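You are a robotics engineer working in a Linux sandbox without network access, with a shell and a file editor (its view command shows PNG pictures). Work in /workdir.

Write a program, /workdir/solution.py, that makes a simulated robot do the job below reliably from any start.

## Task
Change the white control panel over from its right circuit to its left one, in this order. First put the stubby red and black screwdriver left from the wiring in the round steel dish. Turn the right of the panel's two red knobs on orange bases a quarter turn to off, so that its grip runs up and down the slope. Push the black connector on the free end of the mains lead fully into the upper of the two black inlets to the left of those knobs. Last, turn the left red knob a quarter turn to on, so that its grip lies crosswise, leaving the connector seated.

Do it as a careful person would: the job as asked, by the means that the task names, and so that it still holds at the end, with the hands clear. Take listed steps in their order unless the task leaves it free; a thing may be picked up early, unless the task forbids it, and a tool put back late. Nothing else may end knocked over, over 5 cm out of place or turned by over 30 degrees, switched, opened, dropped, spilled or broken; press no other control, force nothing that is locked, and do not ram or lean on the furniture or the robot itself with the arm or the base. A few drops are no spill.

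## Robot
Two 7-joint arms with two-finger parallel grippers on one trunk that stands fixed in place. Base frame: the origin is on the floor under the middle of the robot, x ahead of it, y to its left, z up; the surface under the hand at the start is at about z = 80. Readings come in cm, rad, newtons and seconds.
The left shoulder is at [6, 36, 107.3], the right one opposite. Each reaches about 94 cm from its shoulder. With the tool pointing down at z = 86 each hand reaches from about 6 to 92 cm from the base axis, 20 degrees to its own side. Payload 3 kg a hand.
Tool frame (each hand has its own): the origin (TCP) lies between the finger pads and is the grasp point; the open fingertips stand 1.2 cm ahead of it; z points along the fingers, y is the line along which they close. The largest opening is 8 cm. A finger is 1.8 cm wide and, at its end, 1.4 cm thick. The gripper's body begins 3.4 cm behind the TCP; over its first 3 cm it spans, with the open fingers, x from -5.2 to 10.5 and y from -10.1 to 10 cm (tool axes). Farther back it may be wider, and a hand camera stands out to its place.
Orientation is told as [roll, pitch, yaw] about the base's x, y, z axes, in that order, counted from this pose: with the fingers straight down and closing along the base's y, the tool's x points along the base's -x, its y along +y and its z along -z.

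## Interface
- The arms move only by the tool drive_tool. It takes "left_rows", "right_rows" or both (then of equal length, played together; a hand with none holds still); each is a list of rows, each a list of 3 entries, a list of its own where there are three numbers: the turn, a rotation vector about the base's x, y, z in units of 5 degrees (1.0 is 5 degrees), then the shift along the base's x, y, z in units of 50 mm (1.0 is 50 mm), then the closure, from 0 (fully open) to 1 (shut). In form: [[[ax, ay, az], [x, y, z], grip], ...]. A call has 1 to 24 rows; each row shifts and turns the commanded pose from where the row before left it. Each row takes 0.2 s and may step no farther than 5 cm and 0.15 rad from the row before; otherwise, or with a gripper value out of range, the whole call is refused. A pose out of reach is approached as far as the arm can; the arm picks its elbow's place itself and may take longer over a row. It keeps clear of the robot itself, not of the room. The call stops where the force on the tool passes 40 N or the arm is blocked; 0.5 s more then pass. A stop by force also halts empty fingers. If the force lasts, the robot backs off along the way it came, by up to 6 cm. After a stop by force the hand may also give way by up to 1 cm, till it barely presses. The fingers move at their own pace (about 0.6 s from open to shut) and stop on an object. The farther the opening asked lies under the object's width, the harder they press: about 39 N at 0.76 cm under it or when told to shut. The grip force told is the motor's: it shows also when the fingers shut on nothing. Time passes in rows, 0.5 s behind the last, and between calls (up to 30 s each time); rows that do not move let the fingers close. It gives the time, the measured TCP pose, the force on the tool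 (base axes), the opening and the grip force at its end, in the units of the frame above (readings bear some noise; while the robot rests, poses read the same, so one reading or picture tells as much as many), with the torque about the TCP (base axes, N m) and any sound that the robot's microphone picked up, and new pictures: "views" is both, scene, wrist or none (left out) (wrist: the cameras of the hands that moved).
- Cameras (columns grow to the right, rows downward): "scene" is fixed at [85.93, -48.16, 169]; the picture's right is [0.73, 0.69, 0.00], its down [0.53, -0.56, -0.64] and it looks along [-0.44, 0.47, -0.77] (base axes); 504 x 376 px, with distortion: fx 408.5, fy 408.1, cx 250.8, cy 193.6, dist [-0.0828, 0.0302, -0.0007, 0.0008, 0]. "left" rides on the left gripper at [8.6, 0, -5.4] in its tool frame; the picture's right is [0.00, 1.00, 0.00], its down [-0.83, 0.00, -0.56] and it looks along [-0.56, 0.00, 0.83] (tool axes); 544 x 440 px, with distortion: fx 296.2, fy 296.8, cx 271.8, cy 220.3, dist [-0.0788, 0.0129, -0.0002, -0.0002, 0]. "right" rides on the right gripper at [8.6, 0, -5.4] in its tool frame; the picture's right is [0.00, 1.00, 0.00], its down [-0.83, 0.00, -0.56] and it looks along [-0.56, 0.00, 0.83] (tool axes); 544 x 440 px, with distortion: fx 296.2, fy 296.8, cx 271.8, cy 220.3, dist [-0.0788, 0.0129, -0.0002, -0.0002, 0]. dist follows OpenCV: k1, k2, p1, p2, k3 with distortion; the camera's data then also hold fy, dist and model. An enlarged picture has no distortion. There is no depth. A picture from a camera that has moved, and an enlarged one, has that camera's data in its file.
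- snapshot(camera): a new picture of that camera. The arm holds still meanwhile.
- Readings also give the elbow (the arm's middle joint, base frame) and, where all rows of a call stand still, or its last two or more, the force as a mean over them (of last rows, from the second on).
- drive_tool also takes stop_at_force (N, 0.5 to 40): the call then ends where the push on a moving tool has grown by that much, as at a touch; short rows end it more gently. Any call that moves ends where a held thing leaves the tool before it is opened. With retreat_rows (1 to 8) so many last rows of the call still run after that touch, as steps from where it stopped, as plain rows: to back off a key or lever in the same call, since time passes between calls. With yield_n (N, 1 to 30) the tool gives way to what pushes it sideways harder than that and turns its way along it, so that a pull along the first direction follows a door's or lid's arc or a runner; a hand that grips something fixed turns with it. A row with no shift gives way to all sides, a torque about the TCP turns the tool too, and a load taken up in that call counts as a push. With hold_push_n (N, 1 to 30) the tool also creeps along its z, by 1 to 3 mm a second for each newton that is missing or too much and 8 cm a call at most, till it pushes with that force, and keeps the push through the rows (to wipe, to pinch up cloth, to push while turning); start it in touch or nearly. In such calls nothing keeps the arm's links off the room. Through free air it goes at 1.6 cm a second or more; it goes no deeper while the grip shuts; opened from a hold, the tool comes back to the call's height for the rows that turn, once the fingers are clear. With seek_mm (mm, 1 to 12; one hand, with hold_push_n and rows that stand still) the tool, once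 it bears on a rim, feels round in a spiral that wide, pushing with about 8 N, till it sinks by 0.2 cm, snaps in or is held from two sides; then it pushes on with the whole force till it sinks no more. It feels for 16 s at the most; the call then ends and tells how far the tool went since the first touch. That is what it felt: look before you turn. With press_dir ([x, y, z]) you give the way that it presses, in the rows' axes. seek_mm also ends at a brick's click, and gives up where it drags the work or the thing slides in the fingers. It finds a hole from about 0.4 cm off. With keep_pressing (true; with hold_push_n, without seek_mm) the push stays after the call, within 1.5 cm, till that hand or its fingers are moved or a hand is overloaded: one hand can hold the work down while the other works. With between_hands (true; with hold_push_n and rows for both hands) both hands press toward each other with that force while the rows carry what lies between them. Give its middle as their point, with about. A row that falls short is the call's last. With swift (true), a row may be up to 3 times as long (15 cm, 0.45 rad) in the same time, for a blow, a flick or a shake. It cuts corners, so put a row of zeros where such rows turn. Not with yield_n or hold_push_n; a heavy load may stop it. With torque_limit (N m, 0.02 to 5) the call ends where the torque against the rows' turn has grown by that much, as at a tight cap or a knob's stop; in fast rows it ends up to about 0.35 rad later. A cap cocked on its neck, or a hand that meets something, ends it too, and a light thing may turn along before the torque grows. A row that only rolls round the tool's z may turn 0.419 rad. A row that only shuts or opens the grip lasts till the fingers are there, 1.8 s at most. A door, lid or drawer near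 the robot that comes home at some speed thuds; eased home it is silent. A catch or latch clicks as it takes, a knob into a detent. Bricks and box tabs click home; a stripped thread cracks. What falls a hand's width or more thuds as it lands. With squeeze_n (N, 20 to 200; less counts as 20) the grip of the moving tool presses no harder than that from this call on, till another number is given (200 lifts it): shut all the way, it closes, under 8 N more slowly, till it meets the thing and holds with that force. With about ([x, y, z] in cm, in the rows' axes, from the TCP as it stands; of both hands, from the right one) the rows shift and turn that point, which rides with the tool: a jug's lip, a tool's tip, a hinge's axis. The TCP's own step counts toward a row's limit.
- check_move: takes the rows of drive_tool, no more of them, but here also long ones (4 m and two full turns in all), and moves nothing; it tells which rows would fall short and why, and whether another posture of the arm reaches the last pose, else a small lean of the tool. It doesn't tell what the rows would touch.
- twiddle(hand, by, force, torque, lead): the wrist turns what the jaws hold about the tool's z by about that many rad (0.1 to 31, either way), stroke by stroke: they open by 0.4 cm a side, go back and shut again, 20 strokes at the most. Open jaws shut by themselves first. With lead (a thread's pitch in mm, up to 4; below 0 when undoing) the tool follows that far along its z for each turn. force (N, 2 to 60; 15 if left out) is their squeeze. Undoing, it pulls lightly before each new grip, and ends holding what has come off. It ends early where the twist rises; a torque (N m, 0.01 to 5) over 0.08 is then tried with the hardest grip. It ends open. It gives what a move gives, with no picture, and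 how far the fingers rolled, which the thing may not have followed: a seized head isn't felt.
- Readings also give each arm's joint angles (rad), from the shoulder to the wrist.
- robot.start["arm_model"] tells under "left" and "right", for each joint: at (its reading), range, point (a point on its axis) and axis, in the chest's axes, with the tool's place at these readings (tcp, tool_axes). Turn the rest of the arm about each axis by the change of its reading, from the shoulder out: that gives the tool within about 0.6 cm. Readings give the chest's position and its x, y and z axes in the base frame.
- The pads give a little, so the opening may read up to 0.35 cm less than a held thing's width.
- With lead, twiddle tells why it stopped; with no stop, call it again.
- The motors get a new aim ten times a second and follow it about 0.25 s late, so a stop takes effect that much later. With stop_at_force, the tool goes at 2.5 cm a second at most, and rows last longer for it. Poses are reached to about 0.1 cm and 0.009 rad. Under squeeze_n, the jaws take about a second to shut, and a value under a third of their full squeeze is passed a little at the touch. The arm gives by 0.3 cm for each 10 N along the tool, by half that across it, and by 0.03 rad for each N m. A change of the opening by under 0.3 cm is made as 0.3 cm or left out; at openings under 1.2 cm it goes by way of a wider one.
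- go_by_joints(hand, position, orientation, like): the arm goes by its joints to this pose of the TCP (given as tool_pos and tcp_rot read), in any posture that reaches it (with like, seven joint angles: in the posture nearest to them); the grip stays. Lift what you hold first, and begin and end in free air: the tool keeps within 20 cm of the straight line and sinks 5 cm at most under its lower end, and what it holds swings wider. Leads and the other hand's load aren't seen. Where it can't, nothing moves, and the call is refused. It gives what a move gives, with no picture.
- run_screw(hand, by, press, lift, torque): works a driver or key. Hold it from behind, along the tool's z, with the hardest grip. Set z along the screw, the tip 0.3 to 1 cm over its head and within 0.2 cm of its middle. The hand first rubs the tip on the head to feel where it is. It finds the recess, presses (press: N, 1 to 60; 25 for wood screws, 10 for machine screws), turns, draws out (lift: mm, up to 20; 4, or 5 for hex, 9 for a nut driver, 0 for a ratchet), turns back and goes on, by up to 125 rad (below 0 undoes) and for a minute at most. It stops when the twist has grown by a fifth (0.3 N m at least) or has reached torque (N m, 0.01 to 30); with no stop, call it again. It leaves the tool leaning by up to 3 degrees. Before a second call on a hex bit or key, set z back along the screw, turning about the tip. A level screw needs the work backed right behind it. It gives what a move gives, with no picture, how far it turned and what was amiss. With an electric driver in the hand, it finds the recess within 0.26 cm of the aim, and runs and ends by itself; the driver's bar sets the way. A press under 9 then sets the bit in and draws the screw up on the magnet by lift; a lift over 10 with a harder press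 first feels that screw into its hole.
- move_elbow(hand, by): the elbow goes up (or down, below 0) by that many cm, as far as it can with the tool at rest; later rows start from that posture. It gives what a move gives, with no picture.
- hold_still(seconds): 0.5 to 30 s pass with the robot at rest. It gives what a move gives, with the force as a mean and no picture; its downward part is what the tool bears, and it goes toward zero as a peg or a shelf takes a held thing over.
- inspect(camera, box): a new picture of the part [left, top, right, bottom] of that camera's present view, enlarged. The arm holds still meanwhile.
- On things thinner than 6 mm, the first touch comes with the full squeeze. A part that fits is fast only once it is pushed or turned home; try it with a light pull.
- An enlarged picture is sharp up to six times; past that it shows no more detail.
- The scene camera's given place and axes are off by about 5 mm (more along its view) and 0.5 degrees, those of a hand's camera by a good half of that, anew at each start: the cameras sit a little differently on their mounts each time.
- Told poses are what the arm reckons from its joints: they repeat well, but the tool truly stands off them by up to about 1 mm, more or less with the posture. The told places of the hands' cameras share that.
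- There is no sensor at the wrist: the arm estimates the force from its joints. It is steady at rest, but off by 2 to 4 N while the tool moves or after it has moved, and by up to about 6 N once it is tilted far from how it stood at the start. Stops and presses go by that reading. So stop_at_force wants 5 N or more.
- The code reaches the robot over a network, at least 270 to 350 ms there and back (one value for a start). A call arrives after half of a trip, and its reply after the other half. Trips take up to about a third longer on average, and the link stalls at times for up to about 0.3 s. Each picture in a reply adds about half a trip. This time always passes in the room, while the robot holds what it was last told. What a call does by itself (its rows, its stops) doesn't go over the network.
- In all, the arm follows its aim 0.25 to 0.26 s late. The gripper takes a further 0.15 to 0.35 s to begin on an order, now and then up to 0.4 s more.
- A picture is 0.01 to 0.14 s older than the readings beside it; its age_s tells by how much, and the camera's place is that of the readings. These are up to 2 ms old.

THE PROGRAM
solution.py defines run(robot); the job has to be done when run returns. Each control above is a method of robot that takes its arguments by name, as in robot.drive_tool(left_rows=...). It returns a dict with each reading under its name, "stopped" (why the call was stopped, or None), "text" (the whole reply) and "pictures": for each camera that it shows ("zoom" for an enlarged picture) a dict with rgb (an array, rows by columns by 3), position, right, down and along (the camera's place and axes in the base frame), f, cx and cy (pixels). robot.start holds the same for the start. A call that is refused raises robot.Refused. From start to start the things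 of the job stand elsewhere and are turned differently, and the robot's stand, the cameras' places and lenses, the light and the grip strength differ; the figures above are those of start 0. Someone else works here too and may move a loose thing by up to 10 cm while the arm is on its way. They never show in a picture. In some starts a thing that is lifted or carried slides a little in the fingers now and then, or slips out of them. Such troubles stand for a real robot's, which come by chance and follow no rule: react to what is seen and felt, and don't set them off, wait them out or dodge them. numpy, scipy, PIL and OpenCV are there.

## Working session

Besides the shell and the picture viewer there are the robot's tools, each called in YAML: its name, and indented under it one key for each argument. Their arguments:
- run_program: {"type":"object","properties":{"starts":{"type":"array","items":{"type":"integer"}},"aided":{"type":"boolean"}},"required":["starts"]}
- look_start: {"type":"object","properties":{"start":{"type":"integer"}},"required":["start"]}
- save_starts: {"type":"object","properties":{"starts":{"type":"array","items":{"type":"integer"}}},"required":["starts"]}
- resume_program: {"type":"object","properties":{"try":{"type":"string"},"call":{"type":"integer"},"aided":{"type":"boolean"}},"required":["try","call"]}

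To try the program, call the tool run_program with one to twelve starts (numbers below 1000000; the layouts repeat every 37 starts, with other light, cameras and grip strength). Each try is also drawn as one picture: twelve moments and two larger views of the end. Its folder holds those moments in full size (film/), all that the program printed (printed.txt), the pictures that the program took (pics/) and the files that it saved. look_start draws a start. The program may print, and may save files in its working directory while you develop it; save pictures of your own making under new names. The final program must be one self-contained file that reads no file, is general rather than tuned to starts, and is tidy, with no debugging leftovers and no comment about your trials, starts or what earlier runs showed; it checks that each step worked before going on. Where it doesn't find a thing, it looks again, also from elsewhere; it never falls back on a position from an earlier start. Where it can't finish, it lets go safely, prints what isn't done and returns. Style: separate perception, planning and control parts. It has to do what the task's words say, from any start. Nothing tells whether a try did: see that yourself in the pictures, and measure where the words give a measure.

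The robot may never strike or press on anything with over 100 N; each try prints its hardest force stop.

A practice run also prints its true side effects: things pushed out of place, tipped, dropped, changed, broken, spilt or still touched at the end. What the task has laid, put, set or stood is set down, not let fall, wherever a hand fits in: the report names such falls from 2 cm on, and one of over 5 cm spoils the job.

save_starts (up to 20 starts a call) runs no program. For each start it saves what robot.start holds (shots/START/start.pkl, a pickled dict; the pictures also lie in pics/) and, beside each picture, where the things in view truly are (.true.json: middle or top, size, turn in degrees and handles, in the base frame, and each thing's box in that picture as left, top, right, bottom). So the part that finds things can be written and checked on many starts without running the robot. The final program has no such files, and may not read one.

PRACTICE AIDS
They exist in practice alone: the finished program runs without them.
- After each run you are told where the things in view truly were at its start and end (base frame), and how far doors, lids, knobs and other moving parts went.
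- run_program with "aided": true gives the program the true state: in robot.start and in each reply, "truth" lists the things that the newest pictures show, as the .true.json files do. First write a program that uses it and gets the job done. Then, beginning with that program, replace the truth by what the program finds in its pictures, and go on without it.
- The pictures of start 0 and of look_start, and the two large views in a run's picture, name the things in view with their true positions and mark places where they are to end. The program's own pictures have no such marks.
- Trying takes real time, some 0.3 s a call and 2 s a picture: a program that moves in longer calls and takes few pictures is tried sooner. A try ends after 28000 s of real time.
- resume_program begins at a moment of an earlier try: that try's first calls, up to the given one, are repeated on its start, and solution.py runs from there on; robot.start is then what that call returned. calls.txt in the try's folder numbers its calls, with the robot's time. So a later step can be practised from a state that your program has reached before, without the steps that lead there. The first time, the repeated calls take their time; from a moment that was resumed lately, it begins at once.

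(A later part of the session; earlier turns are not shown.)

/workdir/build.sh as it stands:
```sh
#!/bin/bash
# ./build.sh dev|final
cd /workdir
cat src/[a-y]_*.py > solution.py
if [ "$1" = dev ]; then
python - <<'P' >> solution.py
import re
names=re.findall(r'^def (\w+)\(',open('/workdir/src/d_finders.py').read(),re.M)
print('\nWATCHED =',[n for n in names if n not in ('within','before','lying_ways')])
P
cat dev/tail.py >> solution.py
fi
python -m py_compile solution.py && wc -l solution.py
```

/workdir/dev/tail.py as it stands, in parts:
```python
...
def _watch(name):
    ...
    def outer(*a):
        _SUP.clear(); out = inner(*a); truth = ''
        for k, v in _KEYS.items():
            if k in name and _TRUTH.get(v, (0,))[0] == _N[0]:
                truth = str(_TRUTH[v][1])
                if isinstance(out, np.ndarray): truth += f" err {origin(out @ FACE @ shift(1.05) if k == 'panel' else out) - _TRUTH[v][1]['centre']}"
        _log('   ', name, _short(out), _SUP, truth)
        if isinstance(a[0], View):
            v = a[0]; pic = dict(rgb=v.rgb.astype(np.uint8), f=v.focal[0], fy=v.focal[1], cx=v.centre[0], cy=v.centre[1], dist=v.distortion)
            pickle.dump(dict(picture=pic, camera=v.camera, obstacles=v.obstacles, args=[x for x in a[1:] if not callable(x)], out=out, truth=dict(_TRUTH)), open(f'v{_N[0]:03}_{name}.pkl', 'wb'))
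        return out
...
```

```bash
cd /workdir && cat src/e_planning.py src/f_paths.py
```

```text
# ---------------------------------------------------------------------------------------------------------------
# Planning: kinematics and clearance. A path is a list of tool poses, joined by straight moves.
# ---------------------------------------------------------------------------------------------------------------

Route = namedtuple("Route", "hand path postures merit")

DOWN = turn(Y, 180)
HAND_BALLS = np.array([(0, 0, -7, 4.6), (0, 7.5, -7, 3.8), (0, -7.5, -7, 3.8), (9, 0, -6.8, 2.5), (0, 0, -14, 5)])
FINGER_BALLS = np.array([(0, 3.5, -1, 2.5), (0, -3.5, -1, 2.5)])
ARM_BALL = 7.0
PANEL_FRONT, CONTROLS_PROUD = -16.0, 3.0


class Arm:
    """The kinematics of one arm. Postures come in stacks, with seven joint angles in each row."""

    def __init__(self, start, hand):
        model = start["arm_model"][hand]
        chest = make_pose(start["chest position"], np.transpose(start["chest axes"]))
        self.measured = np.array(model["at"])
        self.points = apply(chest, model["point"])
        self.axes = unit(np.array(model["axis"]) @ chest[:3, :3].T)
        self.tool = chest @ facing(model["tcp"], z=model["tool_axes"][2], y=model["tool_axes"][1])
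        low, high = np.transpose(model["range"])
        # The planner keeps the elbow high and bent, where the robot's own choice of posture will keep it too.
        self.low = np.maximum(low, (-1.9, -4, -1.3, 0.5, -4, -4, -4))
        self.high = np.minimum(high, (1.9, 4, 1.3, 4, 4, 4, 4))

    def chain(self, postures):
        """The tool's poses, a point on each joint's axis and those axes."""
        frames, points, axes = np.eye(4), [], []
        for point, axis, angles in zip(self.points, self.axes, np.degrees(postures - self.measured).T):
            frames = frames @ (make_pose(point) @ turn(axis, angles) @ make_pose(-point))
            points.append(frames[:, :3, :3] @ point + origin(frames))
            axes.append(frames[:, :3, :3] @ axis)
        return frames @ self.tool, np.stack(points, axis=1), np.stack(axes, axis=1)

    def solve(self, goals, postures, rounds, centring):
        """Postures that reach the goals, found from the given ones, and whether each of them does."""
        for remaining in range(rounds, 0, -1):
            tools, points, axes = self.chain(postures)
            error = np.hstack([(origin(goals) - origin(tools)) / 30, rotation_between(tools, goals)])
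            size = np.linalg.norm(error, axis=1, keepdims=True)
            jacobian = np.concatenate([np.cross(axes, origin(tools)[:, None] - points) / 30, axes], axis=2)
            off_centre = (2 * postures - self.low - self.high) / (self.high - self.low)
            drift = -centring * off_centre ** 5 * (remaining > 3)
            wanted = error * 0.4 / np.maximum(size, 0.4) - np.einsum("nji,nj->ni", jacobian, drift)
            pull = np.linalg.solve(np.swapaxes(jacobian, 1, 2) @ jacobian + 2e-3 * np.eye(6), wanted[..., None])
            postures = np.clip(postures + drift + (jacobian @ pull)[..., 0], self.low, self.high)
        return postures, size[:, 0] < 0.01

    def margin(self, postures):
        return np.minimum(postures - self.low, self.high - postures).min(axis=1)

    def balls(self, postures, on_tool=HAND_BALLS):
        """The middles and radii of balls that stand for the hand, the wrist and the forearm."""
        tools, points, _ = self.chain(postures)
        elbow, wrist = points[:, 3], points[:, 5]
        links = [points[:, 6], apply(tools, [(0, 0, -26)])[:, 0],
                 *(wrist + share * (elbow - wrist) for share in (0, 0.25, 0.5, 0.75, 1))]
        return (np.concatenate([apply(tools, on_tool[:, :3]), np.stack(links, axis=1)], axis=1),
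                np.append(on_tool[:, 3], np.full(len(links), ARM_BALL)))


def between(first, second):
    """The least distance between two sets of balls, for each posture."""
    (middles, radii), (others, other_radii) = first, second
    distances = np.linalg.norm(middles[:, :, None] - others[:, None], axis=-1) - radii[:, None] - other_radii
    return distances.min(axis=(1, 2))


class Planner:
    """Finds the postures in which an arm can follow a path, clear of the table, the panel and the other arm."""

    def __init__(self, start):
        self.arms = {hand: Arm(start, hand) for hand in HANDS}
        self.panel = None
        self.rest_pose = {hand: shift(34, SIDE[hand] * 57, TABLE + 44) @ DOWN for hand in HANDS}
        self.rest = {hand: arm.solve(self.rest_pose[hand][None], arm.measured[None], 40, 0.3)[0][0]
                     for hand, arm in self.arms.items()}

    def room(self, balls):
        """The least distance of the balls from the table and from the panel's slope, for each posture."""
        middles, radii = balls
        distances = middles[..., 2] - TABLE
        if self.panel is not None:
            to_front = PANEL_FRONT - apply(inverse(self.panel), middles)[..., 0]
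            to_slope = -CONTROLS_PROUD - apply(inverse(self.panel @ FACE), middles)[..., 0]
            distances = np.minimum(distances, np.maximum(to_front, to_slope))
        return (distances - radii).min(axis=1)

    def swing_clearance(self, hand, postures, goal):
        """The least clearance of the hand's arm as it goes by its joints from its present posture to the goal."""
        on_tool, other = np.vstack([HAND_BALLS, FINGER_BALLS]), OTHER[hand]
        balls = self.arms[hand].balls(np.linspace(postures[hand], goal, 25), on_tool)
        return min(self.room(balls).min(), between(balls, self.arms[other].balls(postures[other][None], on_tool)).min())

    def routes(self, hand, paths, posture, anew=True):
        """The best route along each path; its merit is -inf where the arm cannot follow the path.

        anew lets the arm enter a path in any posture; otherwise it goes on from the given one.
        """
        arm, paths = self.arms[hand], np.array(paths)
        seeds = [posture]
        if anew:
            seeds += [(*self.rest[hand][:4], roll, 1.2, spin) for roll, spin in grid((-1.5, 0, 1.5), (-2.8, -0.8, 1.2))]
        stations = np.swapaxes(np.repeat(paths, len(seeds), axis=0), 0, 1)
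        postures, able = arm.solve(stations[0], np.tile(seeds, (len(paths), 1)), 40, 0.3 * anew)
        margin, room, passed = arm.margin(postures), self.room(arm.balls(postures)), [postures]
        resting = self.arms[OTHER[hand]].balls(self.rest[OTHER[hand]][None])
        for start, end in itertools.pairwise(stations):
            distance, angle = gap(start, end)
            for share in np.linspace(0, 1, int(max(distance.max() / 8, angle.max() / 20)) + 2)[1:]:
                postures, reached = arm.solve(blend(start, end, share), postures, 6, 0.05)
                balls = arm.balls(postures)
                able &= reached & (between(balls, resting) > 3)
                margin, room = np.minimum(margin, arm.margin(postures)), np.minimum(room, self.room(balls))
            passed.append(postures)
        merits = np.minimum(margin, 0.6) + 0.05 * np.minimum(room, 3) - 0.02 * np.abs(passed[0] - posture).sum(axis=1)
        merits = np.where(able & (margin > 0.03) & (room > -1), merits, -np.inf)
        rows = merits.reshape(len(paths), -1).argmax(axis=1) + len(seeds) * np.arange(len(paths))
        return [Route(hand, path, np.array(passed)[:, row], merits[row]) for path, row in zip(paths, rows)]

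    def apart(self, waiting, coming, stations):
        """The least distance from an arm at its route's end to the other arm at its route's first stations."""
        return between(self.arms[waiting.hand].balls(waiting.postures[-1:]),
                       self.arms[coming.hand].balls(coming.postures[:stations])).min()


def best_route(routes, purpose):
    route = max(routes, key=lambda route: route.merit)
    if route.merit == -np.inf:
        raise Setback(f"no arm can {purpose}")
    return route


# ---------------------------------------------------------------------------------------------------------------
# Planning: grips and routes for the parts of the job
# ---------------------------------------------------------------------------------------------------------------

Handover = namedtuple("Handover", "give take connector")

HOVER = shift(z=-8)
CARRY = shift(z=6)
KNOB_GRIP_DEPTH = -3.6


def from_above(position, lean=0):
    """A grip from above that closes along y, with the hand leaning toward x and its camera on that side."""
    return make_pose(position) @ turn(Y, lean) @ facing((0, 0, 0), z=-Z, y=-Y)


def looking(target, along, right, distance):
    """The tool pose whose camera looks at the target from that distance."""
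    along = unit(along)
    return facing(target - distance * along, z=along, y=np.cross(along, right)) @ inverse(CAMERA)


def picking_path(grip):
    """From high above to a look at the thing, to the grip and up again."""
    return [shift(z=12) @ grip @ HOVER, grip @ HOVER, grip, CARRY @ grip]


def plan_look(planner, postures, hands, target, along, distance):
    poses = [looking(target, along, turn(unit(along), roll)[:3, :3] @ Y, distance) for roll in (0, 45, -45, 90, -90)]
    routes = [route._replace(merit=route.merit - 0.1 * np.radians(gap(route.path[0], poses[0])[1]))
              for hand in hands for route in planner.routes(hand, [[pose] for pose in poses], postures[hand])]
    return best_route(routes, "look there")


def survey_spots(panel):
    """Places on the table to look at from above; the first two together show most of it."""
    return apply(panel, [(x, y, TABLE - panel[2, 3])
                         for x, y in ((-44, 18), (-44, -22), (-33, 0), (-33, 38), (-52, 0), (-35, -35), (-52, 30))])


def placing_paths(grip, screwdriver, dish):
    """Paths that lay the gripped screwdriver in the middle of the dish, at several headings."""
    way = origin(dish @ shift(z=DISH_FLOOR + SCREWDRIVER_HEIGHT - TABLE)) - origin(screwdriver)
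    places = shift(*way) @ screwdriver @ turn(Z, np.arange(-120, 121, 30))
    return [[CARRY @ pose, pose, shift(z=12) @ pose] for pose in places @ inverse(screwdriver) @ grip]


def plan_stowing(planner, postures, screwdriver, dish):
    """The route that takes the screwdriver by its handle to the dish; the hand leans only where it has to."""
    routes = []
    for hand, flip, lean in itertools.product(HANDS, (0, 180), (0, -15)):
        grip = screwdriver @ HANDLE @ turn(Z, flip) @ from_above((0, 0, 0.25), lean)
        paths = [picking_path(grip) + placing for placing in placing_paths(grip, screwdriver, dish)]
        routes += [route._replace(merit=route.merit - 0.02 * abs(lean) - 0.001 * gap(grip, route.path[-1])[1])
                   for route in planner.routes(hand, paths, postures[hand])]
    return best_route(routes, "take the screwdriver to the dish")


def knob_grip(knob, angle, depth):
    """The grip on a knob at that angle; the hand's camera stays above and to the right, away from the inlets."""
    return knob @ turn(X, angle) @ facing((depth, 0, 0), z=X, y=-Y)


def plan_turning(planner, postures, knob, start, end):
    path = [knob_grip(knob, angle, depth) for angle, depth in
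            ((start, -20), (start, -11), (start, KNOB_GRIP_DEPTH), (end, KNOB_GRIP_DEPTH), (end, -16))]
    return best_route([planner.routes(hand, [path], postures[hand])[0] for hand in HANDS], "turn the knob")


def level_frame(connector):
    """The frame with the connector's origin and heading and with z straight up."""
    return facing(origin(connector), z=Z, y=np.cross(Z, connector[:3, 0]))


def giving_grip(connector):
    """The grip on the lying connector that leaves its rear free for the other hand, and the width between the pads."""
    if abs(connector[2, 2]) > 0.7:
        return level_frame(connector) @ from_above((1.2, 0, 0.58), 25), BODY_WIDTH
    return level_frame(connector) @ from_above((2.7, 0, 0.5), 15), NOSE_HEIGHT


def plugging_grip(hand):
    """The grip from behind, in the connector's frame, that keeps the hand clear of the panel's controls."""
    return shift(-0.8) @ turn(Z, -25 * SIDE[hand]) @ facing((0, 0, 0), z=X, y=-SIDE[hand] * Z)


def taking_path(hand, connector):
    """From a look at the held connector from aside, against the table, to the grip on its rear."""
    grip = connector @ plugging_grip(hand)
    along = level_frame(connector)[:3, :3] @ (0.55, -0.6 * SIDE[hand], -0.6)
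    return [looking(origin(connector), along, grip[:3, 1], 26), grip @ shift(z=-10), grip]


def handover_places(panel, giver, upright):
    """Poses in free air for the connector's level frame, each with the cost of preferring it."""
    rolls, pitches = ((0,), (20,)) if upright else ((0, 45, -45, 90, -90), (20, 45))
    options = grid((-26, -33), (-10, 0, 10), (15, 35, 55, 75), pitches, rolls)
    x, y, heading, pitch, roll = options.T
    places = (shift(panel[0, 3] + x, panel[1, 3] / 2 + y, TABLE + 19) @ turn(Z, SIDE[giver] * heading)
              @ turn(Y, pitch) @ turn(X, roll))
    return places, 0.002 * np.abs(heading - 55)


def plan_handover(planner, postures, connector, givers, anew=True):
    """Routes on which one hand picks the connector up and the other takes it over and can plug it in."""
    (grip, _), seat, plans = giving_grip(connector), planner.panel @ SEAT, []
    for giver in givers:
        taker, start = OTHER[giver], picking_path(grip)[0 if anew else 1:]
        places, costs = handover_places(planner.panel, giver, connector[2, 2] > 0.7)
        moves = places @ inverse(level_frame(connector))
        gives = planner.routes(giver, [start + [move @ grip] for move in moves], postures[giver], anew)
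        able = [index for index, give in enumerate(gives) if give.merit > -np.inf]
        if not able:
            continue
        plugging = [seat @ shift(-12) @ plugging_grip(taker), seat @ plugging_grip(taker)]
        takes = planner.routes(taker, [taking_path(taker, moves[index] @ connector) + plugging for index in able],
                               postures[taker])
        plans += [(gives[index].merit + take.merit - costs[index], Handover(gives[index], take, moves[index] @ connector))
                  for index, take in zip(able, takes) if take.merit > -np.inf and planner.apart(gives[index], take, 3) > 0]
    return max(plans, key=lambda plan: plan[0])[1] if plans else None


def plan_fetching(planner, postures, connector, obstacles):
    """A route that moves the lying connector to a free place from which the other hand can pick it up."""
    level, (grip, _), panel = level_frame(connector), giving_grip(connector), planner.panel
    x, y, heading = grid((-29, -36), (-10, 0, 10, 20), range(-90, 91, 30)).T
    places = shift(panel[0, 3] + x, y, level[2, 3]) @ turn(Z, heading)
    grips = [place @ inverse(level) @ grip for place in places
             if all(gap(place, obstacle)[0] > 20 for obstacle in obstacles)]
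    routes = []
    for hand in HANDS:
        fetches = planner.routes(hand, [picking_path(grip) + [CARRY @ end, end] for end in grips], postures[hand])
        picks = planner.routes(OTHER[hand], [picking_path(end) for end in grips], postures[OTHER[hand]])
        routes += [fetch._replace(merit=min(fetch.merit, pick.merit)) for fetch, pick in zip(fetches, picks)]
    return best_route(routes, "reach the connector")
```

```bash
cd /workdir && cat src/g_control.py src/h_job.py
```

```text
# ---------------------------------------------------------------------------------------------------------------
# Control
# ---------------------------------------------------------------------------------------------------------------

Load = namedtuple("Load", "width resting")

ROWS_PER_CALL = 24
ROW_TURN = 0.12
BRISK, GENTLE, CREEP = 2.5, 1.0, 0.3  # cm in a row


class Body:
    """Moves the arms and takes pictures; it keeps the latest readings."""

    def __init__(self, robot):
        self.robot, self.readings = robot, dict(robot.start)
        self.closure = dict.fromkeys(HANDS, 0.0)
        self.mounts = dict.fromkeys(HANDS, CAMERA)

    def call(self, control, **arguments):
        try:
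            reply = getattr(self.robot, control)(**arguments)
        except self.robot.Refused as refusal:
            raise Setback(f"{control} was refused: {refusal}") from refusal
        self.readings.update(reply)
        return reply

    def pose(self, hand):
        turned = Rotation.from_euler("xyz", self.readings[f"{hand}_tcp_rot"]).as_matrix()
        return make_pose(self.readings[f"{hand}_tool_pos"], turned) @ DOWN

    def width(self, hand):
        return self.readings[f"{hand}_width"]

    @property
    def postures(self):
        return {hand: np.array(self.readings[f"{hand}_joint angles"]) for hand in HANDS}

    def drive(self, hand, steps, **options):
        """Plays steps of a shift and a rotation vector (rad); tells why the arm stopped early, if it did."""
        rows = [[(np.degrees(step[3:]) / 5).tolist(), (step[:3] / 5).tolist(), self.closure[hand]] for step in steps]
        for first in range(0, len(rows), ROWS_PER_CALL):
            reply = self.call("drive_tool", **{f"{hand}_rows": rows[first:first + ROWS_PER_CALL]}, **options)
            if reply["stopped"]:
                return reply["stopped"]
        return None

    def stay(self, hand, rows, **options):
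        return self.drive(hand, np.zeros((rows, 6)), **options)

    def follow(self, hand, path, pace, **options):
        steps = []
        for start, end in itertools.pairwise([self.pose(hand), *path]):
            way, turning = origin(end) - origin(start), rotation_between(start, end)
            count = int(max(np.linalg.norm(way) / pace, np.linalg.norm(turning) / ROW_TURN)) + 1
            steps += [np.append(way, turning) / count] * count
        return self.drive(hand, steps, **options)

    def move(self, hand, *path, pace=BRISK, **options):
        """Follows a path on which nothing should be met."""
        stopped = self.follow(hand, path, pace, **options)
        distance, angle = gap(self.pose(hand), path[-1])
        if stopped or distance > 1 or angle > 4:
            raise Setback(f"the {hand} hand did not arrive ({stopped or 'out of reach'})")

    def feel(self, hand, goal, force):
        """Creeps toward the goal until it meets that force; tells how far short of the goal it ended."""
        self.follow(hand, [goal], CREEP, stop_at_force=force)
        return gap(self.pose(hand), goal)[0]

    def swing(self, hand, pose, posture):
        orientation = Rotation.from_matrix((pose @ DOWN)[:3, :3]).as_euler("xyz")
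        stopped = self.call("go_by_joints", hand=hand, position=origin(pose).tolist(),
                            orientation=orientation.tolist(), like=posture.tolist())["stopped"]
        if stopped:
            raise Setback(f"the {hand} arm was stopped ({stopped})")

    def set_opening(self, hand, opening):
        """Sets the fingers; an opening of zero grips. Tells the width that they end at."""
        self.closure[hand] = 1 - opening / FULL_OPENING
        self.stay(hand, 2)
        return self.width(hand)

    def picture(self, camera):
        return self.call("snapshot", camera=camera)["pictures"][camera]

    def view_of(self, camera, picture):
        """The view of a picture taken at the latest readings, with the robot's hands as its obstacles."""
        given = make_pose(picture["position"], np.column_stack([picture["right"], picture["down"], picture["along"]]))
        obstacles = [apply(self.pose(hand), solid) for hand in HANDS
                     for solid in finger_solids(self.width(hand)) + (HAND_SOLIDS if hand != camera else [])]
        if camera not in HANDS:
            return View(picture, given, obstacles)
        tool = make_pose(origin(self.pose(camera)), (given @ inverse(CAMERA))[:3, :3])
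        return View(picture, tool @ self.mounts[camera], obstacles)

    def view(self, camera):
        return self.view_of(camera, self.picture(camera))

    def close_view(self, hand, points, border):
        """An enlarged view of the hand's camera that holds these points with a border (cm) around them."""
        whole = View(self.robot.start["pictures"][hand], self.pose(hand) @ self.mounts[hand])
        pixels, size = whole.project(points), np.array(whole.shape[::-1])
        half = np.ptp(pixels, axis=0) / 2 + border * whole.pixels_per_cm(points.mean(axis=0))
        half = size * np.clip((half / size).max(), 0.1, 0.5)
        middle = np.clip((pixels.min(axis=0) + pixels.max(axis=0)) / 2, half, size - half)
        box = [int(value) for value in (*(middle - half), *(middle + half))]
        return self.view_of(hand, self.call("inspect", camera=hand, box=box)["pictures"]["zoom"])


class Pilot:
    """Takes the hands between the places of work, and keeps track of what they hold."""

    def __init__(self, body, planner):
        self.body, self.planner = body, planner
        self.loads = {}

    def clearance(self, hand, goal):
        return self.planner.swing_clearance(hand, self.body.postures, goal)

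    def is_parked(self, hand):
        return np.abs(self.body.postures[hand] - self.planner.rest[hand]).max() < 0.3

    def park(self, hand):
        if self.is_parked(hand):
            return
        for _ in range(3):
            if self.clearance(hand, self.planner.rest[hand]) > 5:
                break
            self.body.follow(hand, [shift(-2, SIDE[hand] * 3, 7) @ self.body.pose(hand)], BRISK)
        self.body.swing(hand, self.planner.rest_pose[hand], self.planner.rest[hand])

    def enter(self, route, opening):
        """Takes the route's empty hand to the start of its path, with the other one out of the way if need be."""
        hand, goal = route.hand, route.postures[0]
        for obstructing in (OTHER[hand], hand):
            if obstructing not in self.loads and self.clearance(hand, goal) < 5:
                self.park(obstructing)
        if self.clearance(hand, goal) < 1:
            raise Setback(f"the {hand} arm has no free way")
        self.body.swing(hand, route.path[0], goal)
        if abs(self.body.width(hand) - opening) > 0.1:
            self.body.set_opening(hand, opening)

    def begin(self, route, opening):
        """Enters a route that needs the whole room between the robot and the panel."""
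        self.park(OTHER[route.hand])
        self.enter(route, opening)

    def grasp(self, hand, grip, width, resting):
        """Moves in along the fingers and grips; resting is where the hand can set the thing down again."""
        self.body.move(hand, grip @ shift(z=-4))
        if self.body.feel(hand, grip, 9) > 0.4:
            raise Setback(f"the {hand} fingers met something on their way in")
        found = self.body.set_opening(hand, 0)
        if abs(found - width) > 0.35:
            raise Setback(f"the {hand} fingers closed on {found:.1f} cm instead of {width:.1f} cm")
        self.loads[hand] = Load(found, resting)

    def holds(self, hand):
        """Whether the hand still has its load; the fingers get time to shut in case it is gone."""
        if hand in self.loads:
            self.body.stay(hand, 3)
            if self.body.width(hand) < 0.45 * self.loads[hand].width:
                del self.loads[hand]
        return hand in self.loads

    def let_go(self, hand, back):
        """Opens the fingers a little and draws them back along themselves."""
        self.loads.pop(hand, None)
        self.body.set_opening(hand, min(self.body.width(hand) + 1.5, FULL_OPENING))
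        self.body.move(hand, self.body.pose(hand) @ shift(z=-back), pace=1.5)

    def lower(self, hand, pose):
        """Lowers what the hand holds until it rests; tells how far above the pose that happened."""
        self.body.move(hand, shift(z=3.5) @ pose, pace=GENTLE)
        self.body.feel(hand, shift(z=-0.5) @ pose, 8)
        return self.body.pose(hand)[2, 3] - pose[2, 3]

    def set_down(self, hand, pose):
        here, above = self.body.pose(hand), CARRY @ pose
        self.body.move(hand, shift(z=max(above[2, 3] + 1.5 - here[2, 3], 0)) @ here, above)
        self.lower(hand, pose)
        self.let_go(hand, 8)

    def free_hand(self, hand):
        if self.holds(hand):
            self.set_down(hand, self.loads[hand].resting)
        elif not self.is_parked(hand):
            self.let_go(hand, 6)
        self.park(hand)

    def free_hands(self):
        """Sets down what is still held and parks both hands, an empty one first."""
        for hand in sorted(HANDS, key=self.holds):
            for _ in range(3):
                try:
                    self.free_hand(hand)
                    break
                except Setback as setback:
                    print(f"Setback while freeing the {hand} hand: {setback}")


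# ---------------------------------------------------------------------------------------------------------------
# The job
# ---------------------------------------------------------------------------------------------------------------

ATTEMPTS = 8
HANDLE_WIDTH = 3.45
KNOB_TOLERANCE = 6.0
PLUG_TRAVEL = 1.6
PANEL_MIDDLE = FACE @ shift(0, -6, -1)


def required(found, name):
    if found is None:
        raise Setback(f"the {name} was not seen")
    return found


class Job:
    """The steps of the job. Each one looks first, checks its result and raises a Setback where that is amiss."""

    def __init__(self, robot):
        self.body, self.planner = Body(robot), Planner(robot.start)
        self.pilot = Pilot(self.body, self.planner)
        self.places = {}
        self.pad_pictures = {hand: [robot.start["pictures"][hand]] for hand in HANDS}

    @property
    def panel(self):
        return self.planner.panel

    def look(self, target, along, distance, hands=HANDS):
        """Takes a free hand to a view of the target; returns that hand."""
        hands = [hand for hand in hands if hand not in self.pilot.loads]
        route = plan_look(self.planner, self.body.postures, hands, target, along, distance)
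        self.pilot.enter(route, FULL_OPENING)
        return route.hand

    def find_panel(self):
        for camera, picture in self.body.robot.start["pictures"].items():
            if self.panel is None:
                self.planner.panel = find_panel(self.body.view_of(camera, picture))
        for y in (0, 25, -25):
            if self.panel is None:
                self.planner.panel = find_panel(self.body.view(self.look(np.array([75, y, 95]), (0.6, 0, -0.8), 50)))
        required(self.panel, "panel")

    def survey(self, hand):
        """Notes the loose things that the hand's camera shows, once it is known how that camera is mounted."""
        picture = self.body.picture(hand)
        if self.body.mounts[hand] is CAMERA:
            self.pad_pictures[hand].append(picture)
            mount = find_mount(self.pad_pictures[hand])
            self.body.mounts[hand] = CAMERA if mount is None else mount
        view = self.body.view_of(hand, picture)
        for name, finder in FINDERS.items():
            if self.places.get(name) is None:
                self.places[name] = finder(view, before(self.panel))
        return view

    def prepare(self):
        self.find_panel()
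        for hand, spot in zip(HANDS, survey_spots(self.panel)):
            self.survey(self.look(spot, -Z, 44, [hand]))

    def locate(self, name):
        """Where a loose thing was last seen; one that has been lost from sight is looked for."""
        for spot in survey_spots(self.panel):
            if self.places.get(name) is not None:
                break
            self.survey(self.look(spot, -Z, 44))
        return required(self.places.get(name), name)

    def confirm(self, name, hand):
        """A thing's place as the hand's camera shows it now; the place is forgotten, as the hand goes for it."""
        expected = self.places.pop(name)
        found = required(FINDERS[name](self.body.view(hand), within(expected, 18)), name)
        distance, angle = gap(found, level_frame(expected))
        if distance > 2.5 or angle > 20:
            self.places[name] = found
            raise Setback(f"the {name} has moved")
        return found

    def measure_panel(self, hand, points, border):
        """Corrects the panel's pose from the whole picture and then from an enlarged part; returns that part."""
        self.planner.panel = required(refine_panel(self.body.view(hand), self.panel, 0.8, 1.5), "panel")
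        view = self.body.close_view(hand, points, border)
        self.planner.panel = required(refine_panel(view, self.panel, 0.2, 0.3), "panel")
        return view

    def dish_is_filled(self):
        hand = self.look(origin(self.locate("dish")), -Z, 38)
        del self.places["dish"]
        return screwdriver_is_in(self.survey(hand), required(self.places["dish"], "dish"))

    def stow_screwdriver(self):
        if self.places.get("screwdriver") is None and self.dish_is_filled():
            return
        screwdriver, dish = self.locate("screwdriver"), self.locate("dish")
        route = plan_stowing(self.planner, self.body.postures, screwdriver, dish)
        hand, to_grip = route.hand, inverse(screwdriver) @ route.path[2]
        self.pilot.begin(route, 5.6)
        self.body.move(hand, route.path[1])
        grip = level_frame(self.confirm("screwdriver", hand)) @ to_grip
        grip[2, 3] = route.path[2][2, 3]
        self.pilot.grasp(hand, grip, HANDLE_WIDTH, grip)
        self.body.move(hand, CARRY @ grip, pace=GENTLE)
        self.lay_in_dish(hand, route.path[5])
        if not self.dish_is_filled():
            raise Setback("the screwdriver is not in the dish")

    def lay_in_dish(self, hand, pose):
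        """Carries the screwdriver to its pose in the dish, following the dish if that has been moved."""
        for _ in range(4):
            self.body.move(hand, CARRY @ pose)
            expected, dish = self.places["dish"], None
            for rise in (0, 12, 12):
                if dish is None:
                    self.body.move(hand, shift(z=rise) @ self.body.pose(hand))
                    dish = find_dish(self.body.view(hand), within(expected, 25))
            self.places["dish"] = dish
            offset = origin(required(dish, "dish"))[:2] - origin(expected)[:2]
            pose = shift(*offset) @ pose
            if np.linalg.norm(offset) > 2:
                continue
            if self.pilot.lower(hand, pose) < 1.2:
                return self.pilot.let_go(hand, 14)
        raise Setback("the screwdriver did not come to rest in the dish")

    def turn_knob(self, name, start, end):
        route = plan_turning(self.planner, self.body.postures, self.panel @ KNOBS[name], start, end)
        hand = route.hand
        self.pilot.begin(route, 1.8)
        angle = self.read_knob(hand, name)
        if abs(angle - end) < KNOB_TOLERANCE:
            return
        self.body.move(hand, knob_grip(self.panel @ KNOBS[name], angle, -11))
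        self.measure_panel(hand, origin(self.panel @ KNOBS[name])[None], 7)
        knob = self.panel @ KNOBS[name]
        self.body.move(hand, knob_grip(knob, angle, -6), pace=GENTLE)
        if self.body.feel(hand, knob_grip(knob, angle, KNOB_GRIP_DEPTH), 8) > 0.35:
            raise Setback(f"the fingers did not get onto the {name} knob")
        if not 0.8 < self.body.set_opening(hand, 0) < 1.8:
            raise Setback(f"the fingers did not close on the {name} knob's grip")
        spin = np.sign(end - angle) * (abs(end - angle) + 1)
        self.body.follow(hand, [knob @ turn(X, spin) @ inverse(knob) @ self.body.pose(hand)], CREEP, torque_limit=1.2)
        self.body.set_opening(hand, 1.9)
        self.body.move(hand, self.body.pose(hand) @ shift(z=-3), pace=GENTLE)
        self.body.move(hand, self.body.pose(hand) @ shift(z=-13))
        if abs(self.read_knob(hand, name) - end) > KNOB_TOLERANCE:
            raise Setback(f"the {name} knob is not turned all the way")

    def read_knob(self, hand, name):
        view = self.measure_panel(hand, origin(self.panel @ KNOBS[name])[None], 8)
        return required(knob_angle(view, self.panel @ KNOBS[name]), f"{name} knob's grip")

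    def switch_off(self):
        self.turn_knob("right", KNOB_ON, KNOB_OFF)

    def switch_on(self):
        self.turn_knob("left", KNOB_OFF, KNOB_ON)

    def reach_for_connector(self, route):
        """Enters a route that picks the connector up; returns its whole pose as seen from close by."""
        self.pilot.begin(route, 4.6)
        self.body.move(route.hand, route.path[1])
        level = self.confirm("connector", route.hand)
        view = self.body.close_view(route.hand, apply(level, np.vstack(CONNECTOR["dark"])), 1.5)
        return required(find_lying_connector(view, level), "connector's nose")

    def pick_connector(self, hand, connector):
        grip, width = giving_grip(connector)
        self.pilot.grasp(hand, grip, width, grip)
        self.body.move(hand, CARRY @ grip, pace=GENTLE)
        return inverse(grip) @ connector

    def fetch_connector(self, connector):
        """Lays the connector down where it can be handed to the arm that reaches the inlet."""
        route = plan_fetching(self.planner, self.body.postures, connector, [self.locate("dish")])
        seen = self.reach_for_connector(route)
        held = self.pick_connector(route.hand, seen)
        place = route.path[-1] @ inverse(route.path[2]) @ level_frame(connector)
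        place[2, 3] = seen[2, 3]
        self.pilot.set_down(route.hand, place @ inverse(level_frame(seen)) @ seen @ inverse(held))
        self.places["connector"] = place

    def hand_over(self):
        """Picks the connector up and passes it to the other hand; returns that hand and the pose in it."""
        connector = self.locate("connector")
        plan = plan_handover(self.planner, self.body.postures, connector, HANDS)
        if plan is None:
            self.fetch_connector(connector)
            plan = plan_handover(self.planner, self.body.postures, self.locate("connector"), HANDS)
        giver, taker = required(plan, "way to hand the connector over").give.hand, plan.take.hand
        connector = self.reach_for_connector(plan.give)
        plan = required(plan_handover(self.planner, self.body.postures, connector, [giver], anew=False), "way")
        held = self.pick_connector(giver, connector)
        self.body.move(giver, plan.give.path[-1])
        self.pilot.enter(plan.take, 4.8)
        connector = self.see_held(taker, giver, held)
        grip = connector @ plugging_grip(taker)
        self.body.move(taker, grip @ shift(z=-10))
        resting = shift(*origin(connector)[:2], TABLE + 3.3) @ turn(Y, 62) @ plugging_grip(taker)
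        self.pilot.grasp(taker, grip, BODY_HEIGHT, resting)
        self.pilot.let_go(giver, 9)
        self.pilot.park(giver)
        return taker, inverse(plugging_grip(taker))

    def see_held(self, camera, hand, held):
        """The pose of the connector that the hand holds, as the given hand's camera shows it."""
        expected = self.body.pose(hand) @ held
        view = self.body.close_view(camera, apply(expected, np.vstack(CONNECTOR["dark"])), 1.2)
        return required(find_held_connector(view, expected, self.body.pose(hand)), "connector in the fingers")

    def depth(self, hand, held):
        """How far the held connector is from its seat."""
        return -(inverse(self.panel @ SEAT) @ self.body.pose(hand) @ held)[0, 3]

    def insert(self, hand, held):
        for _ in range(4):
            blank = self.panel @ SEAT @ shift(-4.5, 5 - 2 * SIDE[hand])
            self.body.move(hand, blank @ shift(-6) @ inverse(held), blank @ inverse(held))
            held = inverse(self.body.pose(hand)) @ self.see_held(hand, hand, held)
            self.body.move(hand, self.panel @ SEAT @ shift(-4.5) @ inverse(held), pace=GENTLE)
            self.measure_panel(hand, apply(self.panel @ FACE, [(0, 0, 0), (0, 0, -4)]), 4)
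            seat, inward = self.panel @ SEAT, (self.panel @ FACE)[:3, 0].tolist()
            self.body.move(hand, seat @ shift(-PLUG_TRAVEL - 0.7) @ inverse(held), pace=GENTLE)
            self.body.move(hand, seat @ shift(-PLUG_TRAVEL - 0.5) @ inverse(held), pace=GENTLE)
            self.body.feel(hand, seat @ inverse(held), 12)
            if self.depth(hand, held) > 0.9:
                self.body.stay(hand, 3, hold_push_n=18, seek_mm=5, press_dir=inward)
            if self.depth(hand, held) < 0.9:
                self.body.stay(hand, 6, hold_push_n=22, press_dir=inward)
                return self.pilot.let_go(hand, 7)
            self.body.move(hand, shift(*-3 * np.array(inward)) @ self.body.pose(hand), pace=GENTLE)
        raise Setback("the connector did not go into the inlet")

    def check_seating(self, hand):
        view = self.measure_panel(hand, apply(self.panel @ FACE, [(-5, 0, 0), (0, 0, 0), (0, 0, -4)]), 4)
        if required(connector_standoff(view, self.panel), "connector in the inlet") > 0.3:
            raise Setback("the connector is not fully seated")

    def plug_in(self):
        hand, held = self.hand_over()
        self.insert(hand, held)
        self.check_seating(hand)

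    def persist(self, step):
        """Tries a step until it comes off; tells whether it did."""
        for _ in range(ATTEMPTS):
            try:
                step()
                return True
            except Setback as setback:
                print(f"Setback: {setback}")
                self.pilot.free_hands()
        return False


def run(robot):
    job = Job(robot)
    steps = [("find the panel", job.prepare),
             ("put the screwdriver in the dish", job.stow_screwdriver),
             ("turn the right knob off", job.switch_off),
             ("plug the connector into the upper inlet", job.plug_in),
             ("turn the left knob on", job.switch_on)]
    while steps and job.persist(steps[0][1]):
        steps.pop(0)
    job.pilot.free_hands()
    print("Not done: " + "; ".join(name for name, _ in steps) if steps else "The job is done.")
```

```bash
cd /workdir && sed -i 's/_TRUTH.get(v, (0,))\[0\]/_TRUTH.get(v, (-1,))[0]/' dev/tail.py && ./build.sh dev
```

```text
1358 solution.py
```

run_program:
  starts: [2]
  aided: true

```text
start 2: the program ran to its end; ended at 200 s after 96 calls; force stops 0; side effects: none; picture: runs/015_start2/film.png
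truly, at the start (base frame, cm): stubby screwdriver middle [40.8, 5.5, 81.6], turned -71.0 degrees; steel parts dish middle [34.4, -21.5, 82.1], turned -27.0 degrees; right isolator knob middle [79.1, -12.6, 100.6], turned to 90.0 degrees (shut 0.0, open 90.0); mains lead connector middle [52.8, 34.4, 81.0], turned 0.0 degrees; upper power inlet middle [82.4, 5.1, 99.6], turned -90.0 degrees; left isolator knob middle [79.0, -4.3, 100.6], turned to 0.0 degrees (shut 0.0, open 90.0); fifth selector knob middle [85.0, -13.2, 105.3], turned to 0.0 degrees (shut 0.0, open 45.0); fourth selector knob middle [85.0, -6.5, 105.3], turned to 0.0 degrees (shut 0.0, open 45.0); steel armature plate middle [73.6, -5.1, 92.0], turned -90.0 degrees; first selector knob middle [85.0, 13.6, 105.3], turned to 0.0 degrees (shut 0.0, open 45.0); earth leakage switch middle [90.2, -7.5, 109.5], turned to -0.0 degrees (shut 0.0, open 76.0); third selector knob middle [85.0, 0.2, 105.3], turned to 0.0 degrees (shut 0.0, open 45.0); twelfth breaker switch middle [90.2, -5.4, 109.5], turned to -0.0 degrees (shut 0.0, open 76.0); supply changeover knob middle [81.0, -22.1, 90.5], turned to -45.0 degrees (shut -45.0, open 45.0); first breaker switch middle [90.2, 14.4, 109.5], turned to -0.0 degrees (shut 0.0, open 76.0); eleventh breaker switch middle [90.2, -3.6, 109.5], turned to -0.0 degrees (shut 0.0, open 76.0)
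truly, at the end (base frame, cm): stubby screwdriver middle [34.6, -21.8, 83.0], turned -70.0 degrees; steel parts dish middle [34.4, -21.5, 82.1], turned -27.0 degrees; right isolator knob middle [79.1, -12.6, 100.6], turned to -0.0 degrees (shut 0.0, open 90.0); mains lead connector middle [80.6, 5.1, 101.6], turned -90.0 degrees; upper power inlet middle [82.4, 5.1, 99.6], turned -90.0 degrees; left isolator knob middle [79.0, -4.3, 100.5], turned to 90.0 degrees (shut 0.0, open 90.0)
truly, parts that move: right isolator knob turns from 0 (shut) to 90 (open) degrees: 90 at the start, -0 to 90 on the way, -0 at the end; left isolator knob turns from 0 (shut) to 90 (open) degrees: 0 at the start, 0 to 90 on the way, 90 at the end; fifth selector knob turns from 0 (shut) to 45 (open) degrees: 0 at the start, 0 to 0 on the way, 0 at the end; fourth selector knob turns from 0 (shut) to 45 (open) degrees: 0 at the start, 0 to 0 on the way, 0 at the end; first selector knob turns from 0 (shut) to 45 (open) degrees: 0 at the start, 0 to 0 on the way, 0 at the end; earth leakage switch turns from 0 (shut) to 76 (open) degrees: -0 at the start, -0 to -0 on the way, -0 at the end; third selector knob turns from 0 (shut) to 45 (open) degrees: 0 at the start, 0 to 0 on the way, 0 at the end; twelfth breaker switch turns from 0 (shut) to 76 (open) degrees: -0 at the start, -0 to -0 on the way, -0 at the end
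The job is done.
calls 96 clock 199.5 real 326
```

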